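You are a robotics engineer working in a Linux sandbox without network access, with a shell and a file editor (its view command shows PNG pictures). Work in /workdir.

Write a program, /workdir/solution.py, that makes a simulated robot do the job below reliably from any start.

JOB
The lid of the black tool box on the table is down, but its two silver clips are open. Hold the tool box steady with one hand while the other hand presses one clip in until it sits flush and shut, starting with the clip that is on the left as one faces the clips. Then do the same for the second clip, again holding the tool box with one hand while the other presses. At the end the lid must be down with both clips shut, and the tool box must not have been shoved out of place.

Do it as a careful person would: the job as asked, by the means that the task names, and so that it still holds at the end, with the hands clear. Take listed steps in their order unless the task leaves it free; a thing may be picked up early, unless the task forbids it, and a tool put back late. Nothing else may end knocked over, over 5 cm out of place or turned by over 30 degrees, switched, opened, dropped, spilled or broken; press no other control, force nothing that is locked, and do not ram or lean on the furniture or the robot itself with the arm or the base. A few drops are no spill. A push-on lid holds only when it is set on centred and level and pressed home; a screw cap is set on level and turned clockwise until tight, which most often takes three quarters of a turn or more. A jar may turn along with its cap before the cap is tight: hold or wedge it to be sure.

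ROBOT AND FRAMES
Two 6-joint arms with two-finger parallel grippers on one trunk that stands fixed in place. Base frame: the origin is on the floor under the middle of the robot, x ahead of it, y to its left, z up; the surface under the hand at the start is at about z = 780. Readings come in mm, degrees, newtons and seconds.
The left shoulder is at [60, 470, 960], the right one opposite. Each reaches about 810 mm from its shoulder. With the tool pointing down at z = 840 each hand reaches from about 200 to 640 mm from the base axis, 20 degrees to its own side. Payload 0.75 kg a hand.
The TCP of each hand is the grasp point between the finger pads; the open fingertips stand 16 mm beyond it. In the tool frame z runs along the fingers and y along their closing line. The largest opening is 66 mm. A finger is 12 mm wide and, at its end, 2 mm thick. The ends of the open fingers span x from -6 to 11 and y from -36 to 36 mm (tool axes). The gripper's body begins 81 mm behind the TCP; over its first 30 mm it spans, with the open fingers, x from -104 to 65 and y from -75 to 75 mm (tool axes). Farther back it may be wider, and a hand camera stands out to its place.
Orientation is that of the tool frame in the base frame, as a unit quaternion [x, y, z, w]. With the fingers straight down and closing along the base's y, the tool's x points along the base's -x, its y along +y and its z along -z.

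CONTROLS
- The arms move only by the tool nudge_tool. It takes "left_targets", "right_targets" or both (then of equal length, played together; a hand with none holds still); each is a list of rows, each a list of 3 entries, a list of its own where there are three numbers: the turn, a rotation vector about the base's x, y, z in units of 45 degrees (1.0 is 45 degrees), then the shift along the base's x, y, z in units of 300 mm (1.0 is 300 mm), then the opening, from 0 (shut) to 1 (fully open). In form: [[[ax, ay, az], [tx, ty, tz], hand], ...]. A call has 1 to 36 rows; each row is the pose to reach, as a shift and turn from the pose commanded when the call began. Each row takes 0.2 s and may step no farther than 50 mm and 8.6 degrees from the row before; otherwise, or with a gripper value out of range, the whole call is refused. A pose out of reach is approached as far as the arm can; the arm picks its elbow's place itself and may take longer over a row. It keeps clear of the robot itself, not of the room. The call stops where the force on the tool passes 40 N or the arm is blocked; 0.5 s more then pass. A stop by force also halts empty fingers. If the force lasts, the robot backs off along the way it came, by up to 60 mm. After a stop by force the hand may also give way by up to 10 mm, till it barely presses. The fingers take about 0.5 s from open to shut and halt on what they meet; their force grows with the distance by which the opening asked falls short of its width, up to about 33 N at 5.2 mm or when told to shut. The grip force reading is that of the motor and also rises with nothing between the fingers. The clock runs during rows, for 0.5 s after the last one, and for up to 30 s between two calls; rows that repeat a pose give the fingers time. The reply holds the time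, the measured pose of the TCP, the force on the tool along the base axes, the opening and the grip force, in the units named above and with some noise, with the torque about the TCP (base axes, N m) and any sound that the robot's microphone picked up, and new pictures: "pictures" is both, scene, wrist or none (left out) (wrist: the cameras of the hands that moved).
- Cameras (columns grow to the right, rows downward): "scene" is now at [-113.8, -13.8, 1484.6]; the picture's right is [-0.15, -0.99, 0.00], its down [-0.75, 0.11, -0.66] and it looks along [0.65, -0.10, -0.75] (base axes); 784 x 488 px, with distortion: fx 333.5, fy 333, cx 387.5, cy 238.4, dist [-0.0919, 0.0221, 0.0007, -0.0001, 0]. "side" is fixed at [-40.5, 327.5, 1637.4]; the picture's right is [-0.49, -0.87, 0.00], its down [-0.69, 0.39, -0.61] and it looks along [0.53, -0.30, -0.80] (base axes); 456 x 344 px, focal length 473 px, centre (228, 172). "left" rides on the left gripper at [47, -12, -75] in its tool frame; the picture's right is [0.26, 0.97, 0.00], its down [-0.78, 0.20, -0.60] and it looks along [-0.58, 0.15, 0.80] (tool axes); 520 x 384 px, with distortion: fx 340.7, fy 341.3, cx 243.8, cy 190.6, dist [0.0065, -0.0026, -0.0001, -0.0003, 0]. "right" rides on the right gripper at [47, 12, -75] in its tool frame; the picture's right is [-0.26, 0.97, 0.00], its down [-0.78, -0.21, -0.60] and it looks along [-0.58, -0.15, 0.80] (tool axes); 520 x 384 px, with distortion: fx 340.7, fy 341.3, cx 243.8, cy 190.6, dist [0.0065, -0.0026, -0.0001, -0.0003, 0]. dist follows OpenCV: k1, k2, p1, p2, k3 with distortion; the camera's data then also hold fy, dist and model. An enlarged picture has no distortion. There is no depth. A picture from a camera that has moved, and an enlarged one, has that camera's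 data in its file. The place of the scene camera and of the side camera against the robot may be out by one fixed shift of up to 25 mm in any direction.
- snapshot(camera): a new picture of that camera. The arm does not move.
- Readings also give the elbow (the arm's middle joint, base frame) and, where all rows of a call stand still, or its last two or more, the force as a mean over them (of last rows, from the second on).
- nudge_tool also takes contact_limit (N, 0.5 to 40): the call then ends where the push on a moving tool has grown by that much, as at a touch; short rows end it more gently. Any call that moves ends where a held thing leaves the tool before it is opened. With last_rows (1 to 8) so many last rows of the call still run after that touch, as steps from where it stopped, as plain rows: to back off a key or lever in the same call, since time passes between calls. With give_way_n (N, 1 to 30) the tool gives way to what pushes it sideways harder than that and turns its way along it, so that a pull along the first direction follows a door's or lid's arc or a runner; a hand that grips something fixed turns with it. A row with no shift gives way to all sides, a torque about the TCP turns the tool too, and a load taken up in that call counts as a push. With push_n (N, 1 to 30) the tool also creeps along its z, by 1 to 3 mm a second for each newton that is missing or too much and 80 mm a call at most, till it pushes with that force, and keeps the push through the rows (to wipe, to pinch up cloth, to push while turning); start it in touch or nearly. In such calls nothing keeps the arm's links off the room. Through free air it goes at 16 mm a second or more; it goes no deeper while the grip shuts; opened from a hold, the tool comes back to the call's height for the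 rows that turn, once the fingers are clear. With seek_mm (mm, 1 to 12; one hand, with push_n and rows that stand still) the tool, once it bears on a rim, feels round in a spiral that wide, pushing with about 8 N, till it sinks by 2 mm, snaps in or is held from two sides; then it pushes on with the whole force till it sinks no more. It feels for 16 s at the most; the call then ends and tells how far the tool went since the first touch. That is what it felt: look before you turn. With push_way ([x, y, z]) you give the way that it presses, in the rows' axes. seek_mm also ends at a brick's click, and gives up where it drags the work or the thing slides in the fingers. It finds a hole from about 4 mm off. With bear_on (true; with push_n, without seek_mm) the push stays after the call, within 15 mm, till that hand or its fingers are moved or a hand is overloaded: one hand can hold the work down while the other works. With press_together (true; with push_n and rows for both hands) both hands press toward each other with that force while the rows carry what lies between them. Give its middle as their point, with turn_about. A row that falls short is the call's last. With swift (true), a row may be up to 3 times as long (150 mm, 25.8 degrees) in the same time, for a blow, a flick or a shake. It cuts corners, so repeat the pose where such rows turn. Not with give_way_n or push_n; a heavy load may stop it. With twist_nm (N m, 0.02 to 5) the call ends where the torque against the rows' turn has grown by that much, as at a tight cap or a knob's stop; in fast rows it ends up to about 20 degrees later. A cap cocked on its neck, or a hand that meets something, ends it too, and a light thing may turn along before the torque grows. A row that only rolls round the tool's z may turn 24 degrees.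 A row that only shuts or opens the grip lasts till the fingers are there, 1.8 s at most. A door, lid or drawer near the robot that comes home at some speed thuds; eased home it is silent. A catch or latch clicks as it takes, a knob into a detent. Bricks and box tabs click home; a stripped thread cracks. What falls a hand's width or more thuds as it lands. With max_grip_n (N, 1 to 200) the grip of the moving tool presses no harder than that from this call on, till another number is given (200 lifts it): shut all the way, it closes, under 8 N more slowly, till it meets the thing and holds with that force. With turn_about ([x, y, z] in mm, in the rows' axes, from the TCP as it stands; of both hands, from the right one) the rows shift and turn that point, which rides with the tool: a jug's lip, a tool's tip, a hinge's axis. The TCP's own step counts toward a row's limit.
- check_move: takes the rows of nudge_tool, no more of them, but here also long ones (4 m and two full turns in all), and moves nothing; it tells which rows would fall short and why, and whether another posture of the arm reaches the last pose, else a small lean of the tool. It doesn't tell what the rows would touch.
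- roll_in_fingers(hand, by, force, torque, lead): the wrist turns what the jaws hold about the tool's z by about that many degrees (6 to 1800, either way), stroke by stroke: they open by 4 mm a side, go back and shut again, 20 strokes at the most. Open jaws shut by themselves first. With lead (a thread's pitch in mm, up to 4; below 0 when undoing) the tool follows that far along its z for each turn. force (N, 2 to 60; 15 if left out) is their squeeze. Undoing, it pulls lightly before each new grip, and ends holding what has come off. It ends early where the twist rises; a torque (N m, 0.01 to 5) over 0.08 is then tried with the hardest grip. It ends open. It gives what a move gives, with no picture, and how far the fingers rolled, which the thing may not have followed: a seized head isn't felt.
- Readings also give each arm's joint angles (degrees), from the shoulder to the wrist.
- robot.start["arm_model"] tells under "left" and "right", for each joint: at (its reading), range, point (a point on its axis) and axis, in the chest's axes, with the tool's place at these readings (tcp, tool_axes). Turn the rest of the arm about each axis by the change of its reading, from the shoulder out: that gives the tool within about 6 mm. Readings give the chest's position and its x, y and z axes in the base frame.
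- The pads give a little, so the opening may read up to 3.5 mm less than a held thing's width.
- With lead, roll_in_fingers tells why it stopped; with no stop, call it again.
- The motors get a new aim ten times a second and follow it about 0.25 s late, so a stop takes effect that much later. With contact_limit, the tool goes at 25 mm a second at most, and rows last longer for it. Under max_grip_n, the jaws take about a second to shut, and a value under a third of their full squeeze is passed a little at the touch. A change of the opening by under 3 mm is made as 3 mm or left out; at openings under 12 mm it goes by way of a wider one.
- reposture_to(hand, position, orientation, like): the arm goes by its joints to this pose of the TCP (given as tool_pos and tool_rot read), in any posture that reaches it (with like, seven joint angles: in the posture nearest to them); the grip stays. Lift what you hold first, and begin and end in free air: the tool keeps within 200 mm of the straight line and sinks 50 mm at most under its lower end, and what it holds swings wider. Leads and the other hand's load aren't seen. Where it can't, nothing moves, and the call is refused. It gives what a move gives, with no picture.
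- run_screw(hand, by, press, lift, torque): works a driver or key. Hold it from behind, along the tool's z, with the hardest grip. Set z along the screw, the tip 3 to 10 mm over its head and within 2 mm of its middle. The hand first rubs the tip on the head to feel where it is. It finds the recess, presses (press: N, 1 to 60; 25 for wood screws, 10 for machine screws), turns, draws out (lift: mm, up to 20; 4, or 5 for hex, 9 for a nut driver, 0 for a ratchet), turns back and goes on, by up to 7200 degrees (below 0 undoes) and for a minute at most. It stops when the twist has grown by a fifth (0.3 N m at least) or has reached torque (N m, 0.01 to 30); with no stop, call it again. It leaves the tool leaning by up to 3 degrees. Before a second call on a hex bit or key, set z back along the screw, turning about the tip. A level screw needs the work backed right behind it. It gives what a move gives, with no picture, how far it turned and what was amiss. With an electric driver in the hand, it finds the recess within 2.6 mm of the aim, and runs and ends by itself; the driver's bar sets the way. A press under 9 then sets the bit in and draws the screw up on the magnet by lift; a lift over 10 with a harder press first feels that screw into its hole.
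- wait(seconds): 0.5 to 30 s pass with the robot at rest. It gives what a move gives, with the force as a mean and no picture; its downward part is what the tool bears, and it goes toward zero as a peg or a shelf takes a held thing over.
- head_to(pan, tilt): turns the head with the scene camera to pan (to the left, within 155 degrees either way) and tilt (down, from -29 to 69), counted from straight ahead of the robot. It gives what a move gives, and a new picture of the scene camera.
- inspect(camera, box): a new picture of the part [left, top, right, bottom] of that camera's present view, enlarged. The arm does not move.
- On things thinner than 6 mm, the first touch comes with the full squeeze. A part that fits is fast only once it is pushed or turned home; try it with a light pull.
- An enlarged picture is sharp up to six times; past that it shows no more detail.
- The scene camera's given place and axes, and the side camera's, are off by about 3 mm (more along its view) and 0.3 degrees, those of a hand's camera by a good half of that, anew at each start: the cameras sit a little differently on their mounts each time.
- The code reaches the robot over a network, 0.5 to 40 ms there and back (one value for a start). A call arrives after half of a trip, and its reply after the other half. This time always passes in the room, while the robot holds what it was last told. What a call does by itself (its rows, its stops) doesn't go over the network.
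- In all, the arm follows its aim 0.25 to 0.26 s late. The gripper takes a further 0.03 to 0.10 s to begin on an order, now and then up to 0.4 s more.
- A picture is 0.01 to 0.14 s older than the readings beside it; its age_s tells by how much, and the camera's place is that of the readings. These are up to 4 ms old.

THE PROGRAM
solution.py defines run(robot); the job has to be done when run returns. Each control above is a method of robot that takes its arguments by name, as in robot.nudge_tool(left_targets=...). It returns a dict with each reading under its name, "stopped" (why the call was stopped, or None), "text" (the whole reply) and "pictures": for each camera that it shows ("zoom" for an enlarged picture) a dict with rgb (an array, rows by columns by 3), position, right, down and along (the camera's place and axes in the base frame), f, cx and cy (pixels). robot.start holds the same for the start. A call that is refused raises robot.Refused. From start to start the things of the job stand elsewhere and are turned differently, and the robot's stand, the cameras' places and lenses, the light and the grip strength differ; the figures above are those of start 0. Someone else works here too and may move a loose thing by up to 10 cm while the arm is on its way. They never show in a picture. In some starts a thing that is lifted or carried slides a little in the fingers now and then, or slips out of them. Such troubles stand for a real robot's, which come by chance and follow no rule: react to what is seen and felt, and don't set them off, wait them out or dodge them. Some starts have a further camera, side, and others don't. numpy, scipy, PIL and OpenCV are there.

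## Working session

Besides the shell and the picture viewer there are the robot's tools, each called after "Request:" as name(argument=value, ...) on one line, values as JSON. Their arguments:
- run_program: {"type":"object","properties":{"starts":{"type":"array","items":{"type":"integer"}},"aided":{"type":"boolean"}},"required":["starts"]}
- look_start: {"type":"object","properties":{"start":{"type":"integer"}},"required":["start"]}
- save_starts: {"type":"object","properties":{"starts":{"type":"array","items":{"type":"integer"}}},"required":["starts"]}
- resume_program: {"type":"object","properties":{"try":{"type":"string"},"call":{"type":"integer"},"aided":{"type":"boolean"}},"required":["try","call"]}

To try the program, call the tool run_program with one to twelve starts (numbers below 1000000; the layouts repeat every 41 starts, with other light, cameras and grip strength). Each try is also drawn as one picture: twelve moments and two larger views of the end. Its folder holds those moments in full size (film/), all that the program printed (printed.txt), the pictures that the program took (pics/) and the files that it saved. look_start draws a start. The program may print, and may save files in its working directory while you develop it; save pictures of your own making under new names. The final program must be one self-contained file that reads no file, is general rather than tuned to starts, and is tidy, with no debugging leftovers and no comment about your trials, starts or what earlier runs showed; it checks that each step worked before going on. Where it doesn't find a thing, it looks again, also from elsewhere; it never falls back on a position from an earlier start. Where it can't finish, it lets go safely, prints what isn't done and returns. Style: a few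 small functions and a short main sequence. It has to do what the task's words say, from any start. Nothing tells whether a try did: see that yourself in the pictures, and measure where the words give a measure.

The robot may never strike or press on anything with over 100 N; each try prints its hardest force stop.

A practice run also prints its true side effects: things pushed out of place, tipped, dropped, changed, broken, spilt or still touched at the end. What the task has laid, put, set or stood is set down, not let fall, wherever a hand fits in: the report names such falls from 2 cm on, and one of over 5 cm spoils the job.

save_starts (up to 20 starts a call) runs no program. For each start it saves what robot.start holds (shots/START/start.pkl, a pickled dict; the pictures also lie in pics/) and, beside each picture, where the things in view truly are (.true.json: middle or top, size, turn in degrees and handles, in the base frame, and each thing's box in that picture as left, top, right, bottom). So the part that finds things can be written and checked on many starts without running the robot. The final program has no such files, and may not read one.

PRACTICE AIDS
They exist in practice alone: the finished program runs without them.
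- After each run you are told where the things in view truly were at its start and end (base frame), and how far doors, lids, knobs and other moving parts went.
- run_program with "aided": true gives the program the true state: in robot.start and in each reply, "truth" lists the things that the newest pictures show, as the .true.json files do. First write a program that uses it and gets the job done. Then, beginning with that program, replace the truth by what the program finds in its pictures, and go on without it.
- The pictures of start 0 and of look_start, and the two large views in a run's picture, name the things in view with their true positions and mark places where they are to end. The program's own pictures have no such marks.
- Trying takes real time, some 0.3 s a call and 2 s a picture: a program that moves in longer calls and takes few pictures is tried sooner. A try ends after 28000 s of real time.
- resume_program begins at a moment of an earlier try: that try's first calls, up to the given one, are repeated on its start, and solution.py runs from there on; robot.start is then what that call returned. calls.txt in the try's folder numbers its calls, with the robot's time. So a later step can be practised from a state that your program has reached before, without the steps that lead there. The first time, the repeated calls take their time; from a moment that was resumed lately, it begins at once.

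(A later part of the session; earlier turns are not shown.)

View /workdir/pics/m.png

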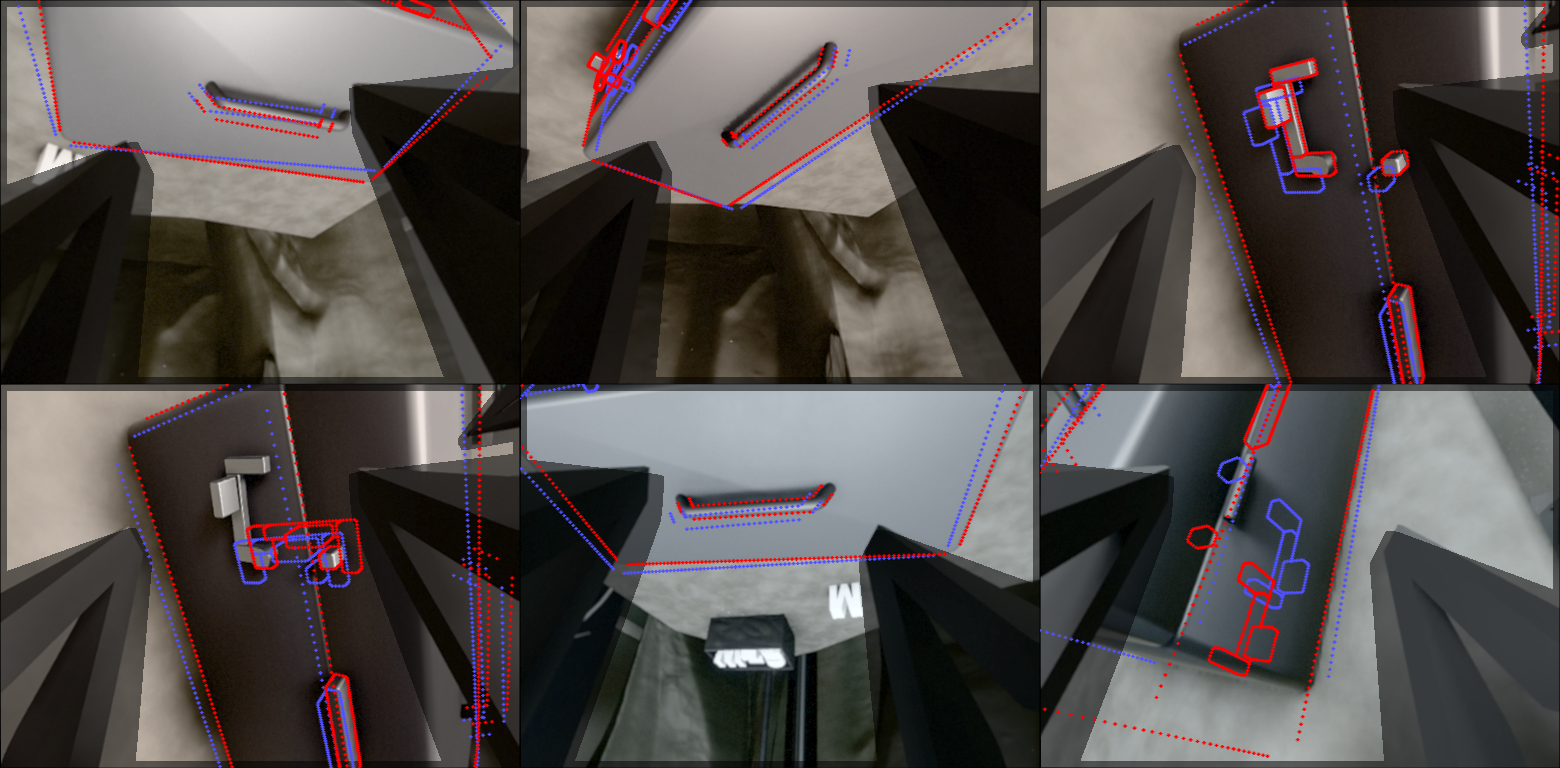

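```bash
cd /workdir/dev; wc -l p*.py z_log.py; cat p1_geom.py p2_vis.py
```

```text
  198 p1_geom.py
  236 p2_vis.py
  191 p3_plan.py
  147 p4_robot.py
  206 p5_job.py
   46 z_log.py
 1024 total
"""Shut the tool box's two clips, the left one first, while the other hand holds the box down.

Each clip is a hook that swings in the plane of the front face, up and over a pin on the lid.
Poses are 4 x 4 matrices in mm. A hand's pose is that of its fingertips. The box frame stands on
the table under the box's middle: x to the right as one faces the clips, y to the back, z up.
"""
from collections import namedtuple
from contextlib import suppress
from functools import lru_cache
from itertools import dropwhile, product

import cv2
import numpy as np
from numpy.linalg import inv, norm
from scipy.ndimage import distance_transform_edt
from scipy.spatial import cKDTree
from scipy.spatial.transform import Rotation

X, Y, Z = np.eye(3)
RANDOM = np.random.default_rng(0)

# The tool box. Parts are blocks (lowest corner, highest corner); those of a clip are the right one's, open.
TABLE_Z = 780.0
HALF_LENGTH, HALF_DEPTH, HEIGHT, SEAM, ROUNDING = 200.0, 104.5, 180.0, 124.0, 12.0
HANDLE_Z, HANDLE_RADIUS = 199.0, 6.0
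LIFT_TAB = ([-34.5, -117.5, 126], [34.5, -104.5, 133.5])
HINGE = ([99, 104.5, 120], [133, 111, 127])
PIN = ([106.5, -116.5, 134.5], [113.5, -104.5, 141.5])
PIVOT = np.array([110.0, -110.0, 98.0])
HOOK = (([104.5, -113, 81], [115.5, -107, 103.5]),      # root
        ([115.5, -113, 81], [155.5, -107, 87]),         # bar
        ([155.5, -113, 81], [162.5, -107, 104.5]),      # beak
        ([136.5, -126.5, 81], [153.5, -113, 87]))       # thumb tab
TAB_UNDERSIDE, TAB_WIDTH, TAB_DEPTH = np.array([145.0, -113.0, 81.0]), 17.0, 13.5
CLIP_MIDDLE = np.array([132.0, -112.0, 112.0])
SIDES = {"left": -1, "right": 1}
OPEN, SHUT = 0.0, 90.0                                  # degrees that a hook has swung up

# The robot.
SHOULDER = {"left": np.array([60.0, 470.0, 960.0]), "right": np.array([60.0, -470.0, 960.0])}
OTHER = {"left": "right", "right": "left"}
UPPER_ARM, FOREARM, HAND, TIP_BEYOND_TCP, JAW = 305.9, 300.0, 215.7, 16.0, 66.0
CAMERA = np.array([47.0, 0.0, -91.0])                   # a hand's camera, from the fingertips
FINGER_END, FINGER_TAPER = np.array([6.0, 2.0]), np.array([0.36, 0.4])      # half width and thickness
JOINT_RANGE = np.array([[-90, -80, 0, -160, 22, -160], [90, 75, 145, 160, 115, 160]])
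JOINT_LAG = np.array([0.15, 1.05, 0.4, 0, 0, 0])        # degrees that friction keeps a joint behind its command
REACH = 592.0                                           # from shoulder to wrist, a little short of straight
PLATFORM = ([-400, -650, 0], [190, 650, 840])

# The work.
GOOD_FIT, CLIP_FIT = 0.36, 0.3                          # share of an outline that a picture must bear out
HOVER = 55.0                                            # the holding hand over the lid, before it bears down
HOLD_FORCE = 12.0
PRESSES = ((7.0, 3.5), (11.0, 6.5), (15.0, 8.0))        # newtons, and degrees that the hook may then seem short
GRIP_OPENING = 34.0
TWIST, SLACK, TURN_PER_MM = 14.0, 4.5, 0.25             # a box dragged by a twisting hand turns as it slides

Plan = namedtuple("Plan", "cost presser entry view hold")                  # poses in the box frame


class Trouble(Exception):
    """A step did not work out."""


# ---------------------------------------------------------------- poses and shapes

def pose(position=(0, 0, 0), axes=np.eye(3)):
    position, axes = np.asarray(position, float), np.asarray(axes, float)
    out = np.zeros(np.broadcast_shapes(position.shape[:-1], axes.shape[:-2]) + (4, 4))
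    out[..., :3, :3], out[..., :3, 3], out[..., 3, 3] = axes, position, 1
    return out


def turn(degrees):
    """The rotation matrices of rotation vectors."""
    degrees = np.asarray(degrees, float)
    return Rotation.from_rotvec(degrees.reshape(-1, 3), degrees=True).as_matrix().reshape(degrees.shape + (3,))


def about(axis, degrees):
    return turn(np.multiply.outer(degrees, axis))


def place(poses, points):
    return np.asarray(points, float) @ np.swapaxes(poses[..., :3, :3], -1, -2) + poses[..., None, :3, 3]


def moved(poses, shift=(0, 0, 0), degrees=(0, 0, 0)):
    """Poses shifted, and turned about their own origins, along the outer axes."""
    return pose(poses[..., :3, 3] + shift, turn(degrees) @ poses[..., :3, :3])


def change(start, end):
    """The shift and the turn for which moved(start, ...) is end."""
    spin = end[..., :3, :3] @ np.swapaxes(start[..., :3, :3], -1, -2)
    degrees = Rotation.from_matrix(spin.reshape(-1, 3, 3)).as_rotvec(degrees=True)
    return end[..., :3, 3] - start[..., :3, 3], degrees.reshape(spin.shape[:-1])


def line(start, end, step):
    """Poses from start to end, at most `step` mm and 5 degrees apart."""
    shift, degrees = change(start, end)
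    parts = np.linspace(0, 1, 2 + int(max(norm(shift) / step, norm(degrees) / 5)))[:, None]
    return moved(start, parts * shift, parts * degrees)


def polyline(corners, counts):
    """Rows that go evenly from each corner to the next in so many steps."""
    legs = [np.linspace(corners[..., i, :], corners[..., i + 1, :], count, endpoint=False, axis=-2)
            for i, count in enumerate(counts)]
    return np.concatenate(legs + [corners[..., -1:, :]], -2)


def mirror(side):
    return np.diag([side, 1.0, 1.0, 1.0])


def hook_frame(side, swing):
    """Takes the parts of the open right hook to the hook of that side, swung up by so much."""
    return mirror(side) @ pose(PIVOT, about(-Y, swing)) @ pose(-PIVOT)


def skin(block, step):
    """Points all over a block's faces."""
    low, high = np.array(block, float)
    grid = np.array(list(product(*[np.linspace(a, b, int((b - a) / step) + 2) for a, b in zip(low, high)])))
    return grid[((grid == low) | (grid == high)).any(1)]


@lru_cache
def hand_parts(opening):
    """The convex parts of a hand, each as points on its faces, in the frame of the fingertips."""
    parts = []
    for side in (-1, 1):
        sections = [(depth, *np.minimum(FINGER_END + FINGER_TAPER * depth, (28, 24))) for depth in range(0, 86, 12)]
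        parts.append(np.array([(x, side * (opening / 2 + y), -depth) for depth, wide, thick in sections
                               for x in (-wide, 0, wide) for y in (0, thick)]))
    blocks = (([-31, -75, -112], [30, 75, -85]), ([30, -22, -104], [65, 22, -80]),
              ([-108, -24, -152], [12, 24, -110]), ([-25, -30, -235], [25, 30, -150]))
    return parts + [skin(block, 24) for block in blocks]


def block_gap(points, block, rounding=0.0):
    low, high = np.array(block, float)
    out = np.abs(points - (low + high) / 2) - (high - low) / 2 + rounding
    return norm(np.maximum(out, 0), axis=-1) + np.minimum(out.max(-1), 0) - rounding


def box_gap(points):
    """How far points in the box frame are from the box and from a layer of air on the table."""
    shell = block_gap(points, ([-HALF_LENGTH, -HALF_DEPTH, -50], [HALF_LENGTH, HALF_DEPTH, HEIGHT]), ROUNDING)
    handle = block_gap(points, ([-77, -HANDLE_RADIUS, 0], [77, HANDLE_RADIUS, HANDLE_Z + HANDLE_RADIUS]))
    return np.minimum.reduce([shell, handle, points[..., 2] - 8])


# ---------------------------------------------------------------- arm kinematics

PARK = {hand: pose((240, 430 * np.sign(at[1]), 1154), about(Y, 180)) for hand, at in SHOULDER.items()}


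def forward(hand, joints):
    """The fingertips' pose, the elbow and the wrist.

    Joints: heading, upper arm from upright, elbow bend, forearm roll, wrist bend, hand roll.
    """
    heading, lean, bend, roll, pitch, spin = np.moveaxis(joints, -1, 0)
    upper = about(Z, heading) @ about(Y, lean)
    fore = upper @ about(Y, bend)
    axes = fore @ about(Z, roll) @ about(Y, pitch) @ about(Z, spin)
    elbow = SHOULDER[hand] + UPPER_ARM * upper[..., 2]
    wrist = elbow + FOREARM * fore[..., 2]
    return pose(wrist + HAND * axes[..., 2], axes), elbow, wrist


def inverse(hand, poses):
    """The joints for fingertip poses, and how far the wrist then is from the shoulder."""
    wrist = poses[..., :3, 3] - HAND * poses[..., :3, 2] - SHOULDER[hand]
    reach = norm(wrist, axis=-1)
    bend = np.arccos(np.clip((reach ** 2 - UPPER_ARM ** 2 - FOREARM ** 2) / (2 * UPPER_ARM * FOREARM), -1, 1))
    lean = np.arccos(wrist[..., 2] / reach) - np.arctan2(FOREARM * np.sin(bend), UPPER_ARM + FOREARM * np.cos(bend))
    heading, lean, bend = np.degrees([np.arctan2(wrist[..., 1], wrist[..., 0]), lean, bend])
    rest = np.swapaxes(about(Z, heading) @ about(Y, lean + bend), -1, -2) @ poses[..., :3, :3]
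    angles = np.degrees([np.arctan2(rest[..., 1, 2], rest[..., 0, 2]), np.arccos(np.clip(rest[..., 2, 2], -1, 1)),
                         np.arctan2(rest[..., 2, 1], -rest[..., 2, 0])])
    return np.stack([heading, lean, bend, *angles], -1), reach


def arm_parts(hand, tips, opening):
    """The convex parts of a whole arm in the base frame, each as points on its faces."""
    _, elbow, wrist = forward(hand, inverse(hand, tips)[0])
    ball = 34 * np.r_[np.eye(3), -np.eye(3)]
    links = [(np.linspace(start, end, 8, axis=-2)[..., None, :] + ball).reshape(elbow.shape[:-1] + (48, 3))
             for start, end in ((SHOULDER[hand], elbow), (elbow, wrist))]
    return [place(tips, part) for part in hand_parts(opening)] + links


def arm_points(hand, tips, opening):
    return np.concatenate(arm_parts(hand, tips, opening), -2)

# ---------------------------------------------------------------- finding the box in a picture

def outline_of_rod(start, end, radius, eye, facing=()):
    """The lines where sight grazes a rod; of a rounded edge, those on the quarter that `facing` spans."""
    start, end = np.array(start, float), np.array(end, float)
    along = (end - start) / norm(end - start)
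    toward = eye - start - along * ((eye - start) @ along)
    sine = min(radius / norm(toward), 1)
    toward /= norm(toward)
    outs = [toward * sine + side * np.cross(along, toward) * np.sqrt(1 - sine ** 2) for side in (-1, 1)]
    return [(start + radius * out, end + radius * out) for out in outs if all(out @ way >= 0 for way in facing)]


def outline_of_block(block, frame, eye):
    """The edges between a block's seen and unseen faces."""
    ends = np.array(block, float)
    eye = place(inv(frame), [eye])[0]
    seen = np.array([eye < ends[0], eye > ends[1]])
    lines = []
    for axis, i, j in product(range(3), (0, 1), (0, 1)):
        a, b = (axis + 1) % 3, (axis + 2) % 3
        if seen[i, a] != seen[j, b]:
            line = ends.copy()
            line[:, a], line[:, b] = ends[i, a], ends[j, b]
            lines.append(place(frame, line))
    return lines


def outline_of_shell(eye):
    a, b, c = HALF_LENGTH - ROUNDING, HALF_DEPTH - ROUNDING, HEIGHT - ROUNDING
    lines = outline_of_rod([-56, 0, HANDLE_Z], [56, 0, HANDLE_Z], HANDLE_RADIUS, eye) if eye[2] > HEIGHT else []
    for s in (-1, 1):
        lines += outline_of_rod([-a, s * b, c], [a, s * b, c], ROUNDING, eye, (s * Y, Z))
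        lines += outline_of_rod([s * a, -b, c], [s * a, b, c], ROUNDING, eye, (s * X, Z))
        for t in (-1, 1):
            lines += outline_of_rod([s * a, t * b, 15], [s * a, t * b, c], ROUNDING, eye, (s * X, t * Y))
        if eye[2] > HEIGHT:
            lines += outline_of_rod([s * 60, 0, HANDLE_Z - 3], [s * 69, 0, HEIGHT], HANDLE_RADIUS, eye)
        for height in (SEAM, 3):
            if s * eye[1] > HALF_DEPTH + 20:
                lines.append(([-a, s * HALF_DEPTH, height], [a, s * HALF_DEPTH, height]))
            if s * eye[0] > HALF_LENGTH + 20:
                lines.append(([s * HALF_LENGTH, -b, height], [s * HALF_LENGTH, b, height]))
    return lines


def hidden_by(block, frame, points, eye):
    low, high = np.array(block, float)
    points, eye = place(inv(frame), points), place(inv(frame), [eye])
    with np.errstate(divide="ignore", invalid="ignore"):
        crossings = np.sort([(low + 0.3 - points) / (eye - points), (high - 0.3 - points) / (eye - points)], 0)
    return np.maximum(crossings[0].max(1), 0) < np.minimum(crossings[1].min(1), 1)


def sample(lines, step):
    """Points along lines: rows of position and direction."""
    rows = [np.zeros((0, 6))]
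    for start, end in np.array(lines, float):
        count = max(round(norm(end - start) / step), 1)
        points = start + np.outer((np.arange(count) + 0.5) / count, end - start)
        rows.append(np.c_[points, np.tile((end - start) / norm(end - start), (count, 1))])
    return np.concatenate(rows)


def hook_blocks(side, swing):
    return [(block, hook_frame(side, swing)) for block in HOOK]


def edges_of_blocks(blocks, eye, step):
    edges = sample([line for block, frame in blocks for line in outline_of_block(block, frame, eye)], step)
    shell = ([-HALF_LENGTH + 3, -HALF_DEPTH, 0], [HALF_LENGTH - 3, HALF_DEPTH, HEIGHT - 6])
    hidden = [hidden_by(block, frame, edges[:, :3], eye) for block, frame in blocks + [(shell, np.eye(4))]]
    return edges[~np.any(hidden, 0)]


def edges_of_fittings(eye, swings, step):
    blocks = [(LIFT_TAB, np.eye(4))] + [(part, mirror(side)) for part in (PIN, HINGE) for side in (-1, 1)]
    return edges_of_blocks(blocks + [block for hook in swings.items() for block in hook_blocks(*hook)], eye, step)


def edges_of_box(eye, swings, step):
    """What shows of the box from a place in its frame, with the hooks in `swings` (side: degrees)."""
    return np.r_[sample(outline_of_shell(eye), step), edges_of_fittings(eye, swings, step / 3)]


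class View:
    """A picture's edges, sorted by direction, for matching the box's outline against them."""
    DIRECTIONS = 12

    def __init__(self, picture, in_the_way=()):
        self.camera = pose(picture["position"], np.c_[picture["right"], picture["down"], picture["along"]])
        self.focal = np.array([picture["f"], picture.get("fy", picture["f"])])
        self.centre = np.array([picture["cx"], picture["cy"]]) - 0.5
        rgb = np.ascontiguousarray(picture["rgb"], np.uint8)
        if "dist" in picture:
            lens = np.array([[self.focal[0], 0, self.centre[0]], [0, self.focal[1], self.centre[1]], [0, 0, 1]])
            rgb = cv2.undistort(rgb, lens, np.array(picture["dist"], float))
        self.rgb = rgb
        self.free = np.pad(np.ones(np.subtract(rgb.shape[:2], 8), np.uint8), 4)
        for part in in_the_way:
            part = place(inv(self.camera), part)
            if (part[:, 2] > 10).sum() > 2:
                cv2.fillConvexPoly(self.free, cv2.convexHull(self.pixels(part[part[:, 2] > 10]).astype(np.int32)), 0)
        self.free = cv2.erode(self.free, np.ones((7, 7), np.uint8)).astype(bool)
        self.find_edges()

    def find_edges(self):
        log = np.log(self.rgb.astype(np.float32) + 20)
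        grey = log.mean(2, keepdims=True)
        channels = np.dstack([cv2.GaussianBlur(grey, (0, 0), 1.1), 2 * cv2.GaussianBlur(log - grey, (0, 0), 1.6)])
        dy, dx = np.gradient(channels, axis=(0, 1))
        doubled = ((dx + 1j * dy) ** 2).sum(2)
        strength, across = np.sqrt(np.abs(doubled)), np.angle(doubled) / 2
        floor = max(2.5 * np.median(strength), 0.006)
        slopes = [np.clip(100 * strength / floor * way(across), -3e4, 3e4).astype(np.int16) for way in (np.cos, np.sin)]
        self.edge = (cv2.Canny(*slopes, 90, 150, L2gradient=True) > 0) & self.free
        self.weight = strength / (strength + floor)
        self.nearest = np.array([
            distance_transform_edt(~(self.edge & (np.cos(2 * (across - angle)) > 0.83)), None, False, True)[::-1]
            for angle in np.arange(self.DIRECTIONS) * np.pi / self.DIRECTIONS], np.int16).transpose(0, 2, 3, 1)

    def pixels(self, points):
        return points[..., :2] / np.maximum(points[..., 2:], 1) * self.focal + self.centre

    def window(self, box):
        """The part of the picture around the box: left, top, right, bottom."""
        pixels = self.pixels(place(inv(self.camera) @ box, list(product((-225, 225), (-145, 145), (0, 215)))))
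        return np.clip([pixels.min(0), pixels.max(0)], 0, self.free.shape[::-1]).astype(int).ravel().tolist()

    def eye(self, box):
        return (inv(box) @ self.camera)[:3, 3]

    def match(self, boxes, edges):
        """For each pose and edge point: where it is, its normal, the way to the nearest like edge, and that one's weight."""
        boxes = inv(self.camera) @ boxes
        points = place(boxes, edges[:, :3])
        pixels = self.pixels(points)
        along = self.pixels(place(boxes, edges[:, :3] + edges[:, 3:])) - pixels
        across = np.arctan2(along[..., 0], -along[..., 1])
        column, row = np.moveaxis(np.clip(pixels + 0.5, 0, np.subtract(self.free.shape[::-1], 1)).astype(int), -1, 0)
        found = self.nearest[np.round(across / np.pi * self.DIRECTIONS).astype(int) % self.DIRECTIONS, row, column]
        seen = self.free[row, column] & (points[..., 2] > 40)
        normals = np.stack([np.cos(across), np.sin(across)], -1)
        return points, normals, found - pixels, seen, self.weight[found[..., 1], found[..., 0]]

    def support(self, boxes, edges, tolerance):
        """How much of the edges the picture bears out, and how many of their points are in sight."""
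        _, _, miss, seen, weight = self.match(boxes, edges)
        return (seen * weight * np.exp(-(miss ** 2).sum(-1) / (2 * tolerance ** 2))).sum(-1), seen.sum(-1)

    def share(self, box, edges, tolerance=1.5):
        borne_out, seen = self.support(box, edges, tolerance)
        return borne_out / (seen + 5)

    def score(self, boxes, edges, tolerance):
        borne_out, seen = self.support(boxes, edges, tolerance)
        return borne_out - 0.2 * seen

    def snap(self, boxes, edges, tolerances, guess, spread):
        """Pulls poses onto the picture's edges; `spread` (6 x 6) is how far they may be from the guess."""
        stiffness = inv(spread @ spread.T)
        for tolerance in tolerances:
            points, normals, miss, seen, weight = self.match(boxes, edges)
            depth = np.maximum(points[..., 2:], 40)
            slope = normals * self.focal / depth
            slope = np.concatenate([slope, -(slope * points[..., :2] / depth).sum(-1, keepdims=True)], -1)
            slope = slope @ self.camera[:3, :3].T
            levers = edges[:, :3] @ np.swapaxes(boxes[:, :3, :3], 1, 2)
            rows = np.concatenate([slope, np.radians(np.cross(levers, slope))], -1)
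            weight = seen * weight / (1 + (miss ** 2).sum(-1) / tolerance ** 2) ** 2 / (2 * tolerance) ** 2
            weighted = np.swapaxes(rows * weight[..., None], 1, 2)
            pull = weighted @ (miss * normals).sum(-1, keepdims=True)
            pull += stiffness @ np.concatenate(change(boxes, guess), -1)[..., None]
            step = np.linalg.solve(weighted @ rows + stiffness, pull)[..., 0]
            boxes = moved(boxes, step[:, :3], step[:, 3:])
        return boxes

    def fit(self, guess, spread, swings, step, tries=3000):
        """The box's pose near a guess, its score, and the share of its outline that the picture bears out."""
        edges = edges_of_box(self.eye(guess), swings, step)
        offsets = RANDOM.normal(size=(tries, 6)) * RANDOM.uniform(0.1, 1.3, (tries, 1)) @ spread.T
        boxes = moved(guess, offsets[:, :3], offsets[:, 3:])
        boxes = boxes[np.argsort(-self.score(boxes, edges[::3], 7))[:tries // 50]]
        boxes = self.snap(boxes, edges, (12, 9, 7, 5, 4, 3, 2, 2), guess, spread)
        box = boxes[np.argmax(self.score(boxes, edges, 1.5))]
        edges = edges_of_box(self.eye(box), swings, step)
        box = self.snap(box[None], edges, (3, 3, 2, 2, 1.5, 1.5), guess, spread)[0]
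        return box, self.score(box, edges, 1.5), self.share(box, edges)


def standing(x, y, yaw):
    return pose(np.stack(np.broadcast_arrays(x, y, TABLE_Z), -1), about(Z, yaw))


def upright_spread(mm, degrees, height=8):
    return np.diag([mm, mm, height, 0.2, 0.2, degrees])


def level(box):
    return standing(box[0, 3], box[1, 3], np.degrees(np.arctan2(box[1, 0], box[0, 0])))


def near(box, other, mm, degrees):
    shift, spin = change(box, other)
    return norm(shift) < mm and norm(spin) < degrees


def search_table(view):
    """The best fit of the box anywhere on the table, whichever way it faces."""
    found = []
    for y, yaw in product(range(-375, 451, 75), range(0, 180, 4)):
        edges = sample(outline_of_shell(view.eye(standing(520, y, yaw))), 20)
        boxes = standing(*np.array(list(product(range(280, 780, 11), range(y - 33, y + 34, 11)))).T, yaw)
        scores = view.score(boxes, edges, 3)
        found.append((scores.max(), boxes[scores.argmax()]))
    fits = [view.fit(box, upright_spread(8, 2), {}, 10, 100) for _, box in sorted(found, key=lambda f: -f[0])[:12]]
    return max(fits, key=lambda fit: fit[1])


def face_the_right_way(view, box, swings):
    """Of the box and the box turned round, the one whose clips and hinges are where the picture has them."""
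    ways = []
    for guess in (box, moved(box, degrees=180 * Z)):
        fitted = view.fit(guess, upright_spread(3, 1), swings, 8, 200)[0]
        edges = edges_of_fittings(view.eye(fitted), swings, 2)
        ways.append((view.share(fitted, edges[np.abs(edges[:, 3]) < 0.5]), fitted))
    return max(ways, key=lambda way: way[0])[1]


def read_swing(view, box, side):
    """How far a hook has swung up, and the share of its outline that the picture bears out there."""
    swings = np.arange(OPEN - 6, SHUT + 9, 1.5)
    outlines = [edges_of_blocks(hook_blocks(side, swing), view.eye(box), 1.5) for swing in swings]
    best = np.argmax([view.score(box, edges, 2) for edges in outlines])
    return swings[best], view.share(box, outlines[best], 2)
```

```bash
cd /workdir/dev; cat p3_plan.py
```

```text
# ---------------------------------------------------------------- planning

@lru_cache
def attitudes(most_lean, step):
    """Ways to hold a hand with its fingers at most so far from straight down."""
    angles = [(heading, 180 - lean, spin) for lean in range(0, most_lean + 1, step) for spin in range(0, 360, 20)
              for heading in np.linspace(0, 360, 1 + int(360 / step * np.sin(np.radians(lean))), endpoint=False)]
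    return Rotation.from_euler("ZYZ", angles, degrees=True).as_matrix()


def strain(hand, tips, reach_limit=REACH):
    """How awkward poses are for an arm; infinite where it can't take them."""
    joints, reach = inverse(hand, tips)
    spare = np.minimum(joints - JOINT_RANGE[0], JOINT_RANGE[1] - joints).min(-1)
    cost = 0.4 * np.maximum(reach - 520, 0) + np.maximum(15 - spare, 0) + 0.03 * np.abs(joints[..., [3, 5]]).sum(-1)
    return np.where((spare > 0) & (reach < reach_limit), cost, np.inf)


def room(hand, tips, opening, box):
    """The gap that an arm keeps from the box, table and platform, even if the hand leans a little off its reading."""
    points = arm_points(hand, tips, opening)
    gap = np.minimum(box_gap(place(inv(box), points)), block_gap(points, PLATFORM))
    return (gap - 0.08 * np.minimum(norm(points - tips[..., None, :3, 3], axis=-1), 200)).min(-1)


def shortfall(value, least, wanted):
    """A cost: nothing from `wanted` up, infinite under `least`."""
    return np.where(value < least, np.inf, np.maximum(wanted - value, 0))


def cheapest(costs, count):
    order = np.argsort(costs)[:count]
    return order[np.isfinite(costs[order])]


def finger_points(axes):
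    """Points, from the fingertips, on that part of the shut fingers which is near enough the box to meet a tab."""
    across = polyline(np.array([(1, 1), (1, -1), (-1, -1), (-1, 1), (1, 1)]), (4, 4, 4, 4))[1:]
    ends = np.c_[across * FINGER_END, np.zeros(16)] @ np.swapaxes(axes, -1, -2)
    grain = np.c_[across * FINGER_TAPER, -np.ones(16)] @ np.swapaxes(axes, -1, -2)
    within = ends[..., 1:2] - ends[..., 1:2].max(-2, keepdims=True) + TAB_DEPTH
    lengths = np.clip(within / np.maximum(-grain[..., 1:2], 0.01), 0, 60)
    return np.concatenate([ends + part * lengths * grain for part in np.linspace(0, 1, 12)], -2)


def stroke(axes, side, swings):
    """Fingertip poses in the box frame that come in under a hook's tab and carry it through these swings.

    The part of the fingers that leads the way is kept on the middle of the tab.
    """
    points, places = finger_points(axes), []
    for swing, margin in [(swings[0], 5)] + [(swing, 0) for swing in swings]:
        frame = hook_frame(side, swing)
        along, inward, ahead = np.moveaxis(points @ frame[:3, :3], -1, 0)
        leading = np.exp((ahead - 0.8 * np.abs(along)) / 2.5)
        middle = (along * leading).sum(-1, keepdims=True) / leading.sum(-1, keepdims=True)
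        lead = (ahead - np.maximum(np.abs(along - middle) - TAB_WIDTH / 2 - margin, 0)).max(-1)
        touch = np.stack([middle[..., 0], inward.max(-1), lead + margin], -1)
        places.append(place(frame, TAB_UNDERSIDE - touch[..., None, :])[..., 0, :])
    return pose(np.stack([places[0] - 25 * Y] + places, -2), axes[..., None, :, :])


@lru_cache
def stroke_options(side):
    """The strokes that keep off the box, each with a cost for how far up the fingers the hook rides."""
    axes, swings = attitudes(84, 6), (OPEN, 45, SHUT)
    strokes = stroke(axes[axes[:, 1, 2] > 0], side, swings)
    strokes = strokes[strokes[:, 1, 2, 3] > 18]
    strokes = strokes[box_gap(place(strokes[:, 1], np.concatenate(hand_parts(0)))).min(-1) > 4]
    tabs = [place(hook_frame(side, swing), [TAB_UNDERSIDE])[0] for swing in swings]
    return strokes, 0.8 * norm(strokes[:, 2:, :3, 3] - tabs, axis=-1).mean(-1)


def plan_view(hand, box, spot, facing, work, reach_limit=REACH, nearest=150):
    """A pose much like `work` that has a spot on the box in sight between the open fingers, and its cost."""
    count = 600
    turns = RANDOM.normal(size=(count, 3)) * RANDOM.uniform(0, 14, (count, 1))
    distance = RANDOM.uniform(nearest, nearest + 70, count)
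    axes = turn(turns) @ work[:3, :3]
    sight = about(-Y, RANDOM.uniform(24, 46, count))[..., 2]
    tips = pose(place(box, [spot])[0] - (axes @ (CAMERA + distance[:, None] * sight)[..., None])[..., 0], axes)
    squarely = np.degrees(np.arcsin((axes @ sight[..., None])[..., 0] @ box[:3, :3] @ -facing))
    twist = np.abs(inverse(hand, tips)[0] - inverse(hand, work)[0]).max(-1)
    cost = (strain(hand, tips, reach_limit) + 0.4 * norm(turns, axis=1) + 0.04 * distance + shortfall(-twist, -50, -25)
            + 0.7 * shortfall(squarely, 18, 45) + 1.5 * shortfall(room(hand, tips, JAW, box), 20, 35))
    return tips[cost.argmin()], cost.min()


def plan_holds(hand, box):
    """Poses with the fingertips on the lid, the best first, and their costs."""
    spots = np.array([(x, y, HEIGHT) for x, y in product(range(-150, 151, 50), (-52, 0, 52)) if y or abs(x) > 100])
    axes = attitudes(45, 15)[::2]
    tips = pose(place(box, spots)[:, None], axes).reshape(-1, 4, 4)
    cost = np.add.outer(0.03 * np.abs(spots[:, 0]), 0.5 * np.degrees(np.arccos(-axes[:, 2, 2]))).ravel()
    cost += np.maximum(strain(hand, tips, REACH - 15), strain(hand, moved(tips, HOVER * Z), REACH - 15))
    order = cheapest(cost, 1500)[::3]
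    order = order[room(hand, moved(tips[order], 15 * Z), 0, box) > 12]
    return tips[order], cost[order]


def plan_survey(box):
    """A hand, and its pose well off the box, whose camera takes in most of the box."""
    options = []
    for hand, shoulder in SHOULDER.items():
        x, y, _ = box[:3, 3] - shoulder
        facing_it = forward(hand, np.array([np.degrees(np.arctan2(y, x)), 10, 65, 0, 85, 0]))[0]
        options.append((hand, *plan_view(hand, box, HANDLE_Z * Z, Z, facing_it, nearest=320)))
    hand, lookout, cost = min(options, key=lambda option: option[2])
    if not np.isfinite(cost):
        raise Trouble("the box is out of reach")
    return hand, lookout


def plan_clip(box, side, reach_limit=REACH):
    """Which hand presses that clip, how, from where it looks, and where the other one holds; None if out of reach."""
    strokes, ride = stroke_options(side)
    plans = []
    for hand in SHOULDER:
        cost = ride + strain(hand, box @ strokes, reach_limit).max(-1) + RANDOM.uniform(0, 3, len(ride))
        order = cheapest(cost, 900)
        cost = cost[order] + 3 * shortfall(room(hand, box @ strokes[order], 0, box)[:, 1:].min(-1), 0, 4)
        best = cheapest(cost, 60)[::6]
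        holds, hold_cost = plan_holds(OTHER[hand], box) if len(best) else ([], [])
        for tips, stroke_cost in zip(box @ strokes[order[best]], cost[best]) if len(holds) else ():
            view, view_cost = plan_view(hand, box, CLIP_MIDDLE * (side, 1, 1), -Y, tips[0], reach_limit)
            taken = cKDTree(np.concatenate([*arm_points(hand, tips, 0), arm_points(hand, view, JAW)]))
            apart = taken.query(arm_points(OTHER[hand], holds, 0), distance_upper_bound=110)[0].min(-1)
            total = stroke_cost + 0.5 * view_cost + hold_cost + 0.5 * shortfall(apart, 55, 110)
            plans.append(Plan(total.min(), hand, *(inv(box) @ [tips[0], view, holds[total.argmin()]])))
    return min((plan for plan in plans if np.isfinite(plan.cost)), key=lambda plan: plan.cost, default=None)


def off_platform(boxes):
    """How far the box's nearest corner is from the robot's platform."""
    corners = list(product((-HALF_LENGTH, HALF_LENGTH), (-HALF_DEPTH - 10, HALF_DEPTH), (0,)))
    return place(boxes, corners)[..., 0].min(-1) - PLATFORM[1][0]


def plan_grip(box, goal):
    """The hand, and its pose in the box frame, to take the box to a goal by its handle; None if there is none.

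    The fingers lean along the handle, which gives them the purchase to turn it.
    """
    leans = np.array(list(product((-16, -8, 0, 8, 16), (-50, -43, -36, 36, 43, 50), (0, 180))))
    axes = about(X, leans[:, 0]) @ about(Y, 180 + leans[:, 1]) @ about(Z, leans[:, 2])
    grips = pose(HANDLE_Z * Z + axes[..., 2] * (HEIGHT + 4 - HANDLE_Z) / axes[:, 2:, 2], axes)
    ahead = moved(goal, degrees=TWIST * np.sign(change(box, goal)[1][2]) * Z)
    options = []
    for hand in SHOULDER:
        cost = strain(hand, line(box, ahead, 30)[:, None] @ grips, REACH - 5).max(0)
        cost = np.maximum(cost, strain(hand, box @ grips @ pose(-30 * Z)))
        cost += 0.6 * np.abs(leans[:, 0]) + np.abs(np.abs(leans[:, 1]) - 45) + RANDOM.uniform(0, 3, len(cost))
        cost += shortfall(room(hand, box @ grips @ pose(-35 * Z), GRIP_OPENING, box), 0, 5)
        options += [(cost[i], hand, grips[i]) for i in cheapest(cost, 1)]
    return min(options, key=lambda option: option[0])[1:] if options else None


def plan_swivel(box, home, side):
    """The place nearest to its home where the box has that clip within reach, even if it is set a little short."""
    shifts = [0 * X] + [mm * about(Z, way)[:, 0] for mm in (20, 40, 60, 80) for way in range(90, 271, 30)]
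    options = [(max(abs(degrees) / 30, norm(shift) / 50) + abs(degrees) / 200 + norm(shift) / 200,
                moved(home, shift, degrees * Z), moved(home, shift + 3 * X, (degrees - 2 * np.sign(degrees)) * Z))
               for degrees in range(-54, 55, 3) for shift in shifts]
    for _, goal, short in sorted(options, key=lambda option: option[0]):
        if not near(box, goal, 12, 4) and off_platform(line(box, goal, 20)).min() > min(off_platform(box) - 8, 15):
            if all(plan_clip(at, side, REACH - 6) for at in (short, goal)) and plan_grip(box, goal) and plan_grip(goal, home):
                return goal
    raise Trouble("the clip is out of both hands' reach")


def plan_route(hand, start, goal, opening, box, other_arm):
    """Poses along which an arm gets from start to goal by its joints, well clear of the box and the other arm."""
    ends = inverse(hand, np.array([start, goal]))[0]
    vias = ends + RANDOM.normal((0, -14, 0, 0, 0, 0), (7, 12, 14, 10, 12, 8), (150, 2, 6)) * RANDOM.uniform(0, 1.6, (150, 2, 1))
    vias = np.clip(vias, JOINT_RANGE[0] + 30 * np.eye(6)[2], JOINT_RANGE[1])
    corners = np.concatenate([np.tile(ends[0], (150, 1, 1)), vias, np.tile(ends[1], (150, 1, 1))], 1)
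    tips = forward(hand, polyline(corners, (6, 14, 8))[:, 1:-1])[0]
    cost = 0.03 * np.abs(np.diff(corners, axis=1)).sum((1, 2))
    gaps = np.array([room(hand, route, opening, box) for route in tips])
    least = min(room(hand, np.array([start, goal]), opening, box).min() - 3, 25)
    cost += (0.1 * shortfall(gaps, least, 70)).sum(1)
    order = cheapest(cost, 40)
    apart = cKDTree(other_arm).query(arm_points(hand, tips[order], opening), distance_upper_bound=100)[0].min(-1)
    cost = cost[order] + (0.1 * shortfall(apart, 30, 100)).sum(1)
    if not np.isfinite(cost).any():
        raise Trouble(f"the {hand} arm has no free way")
    route = forward(hand, polyline(corners[order[cost.argmin()]], (100, 300, 100)))[0]
    shifts, turns = change(route[:-1], route[1:])
    rows = np.cumsum(np.maximum(norm(shifts, axis=1) / 24, norm(turns, axis=1) / 5))
    return route[np.r_[np.searchsorted(rows, np.arange(0, rows[-1])), -1]]
```

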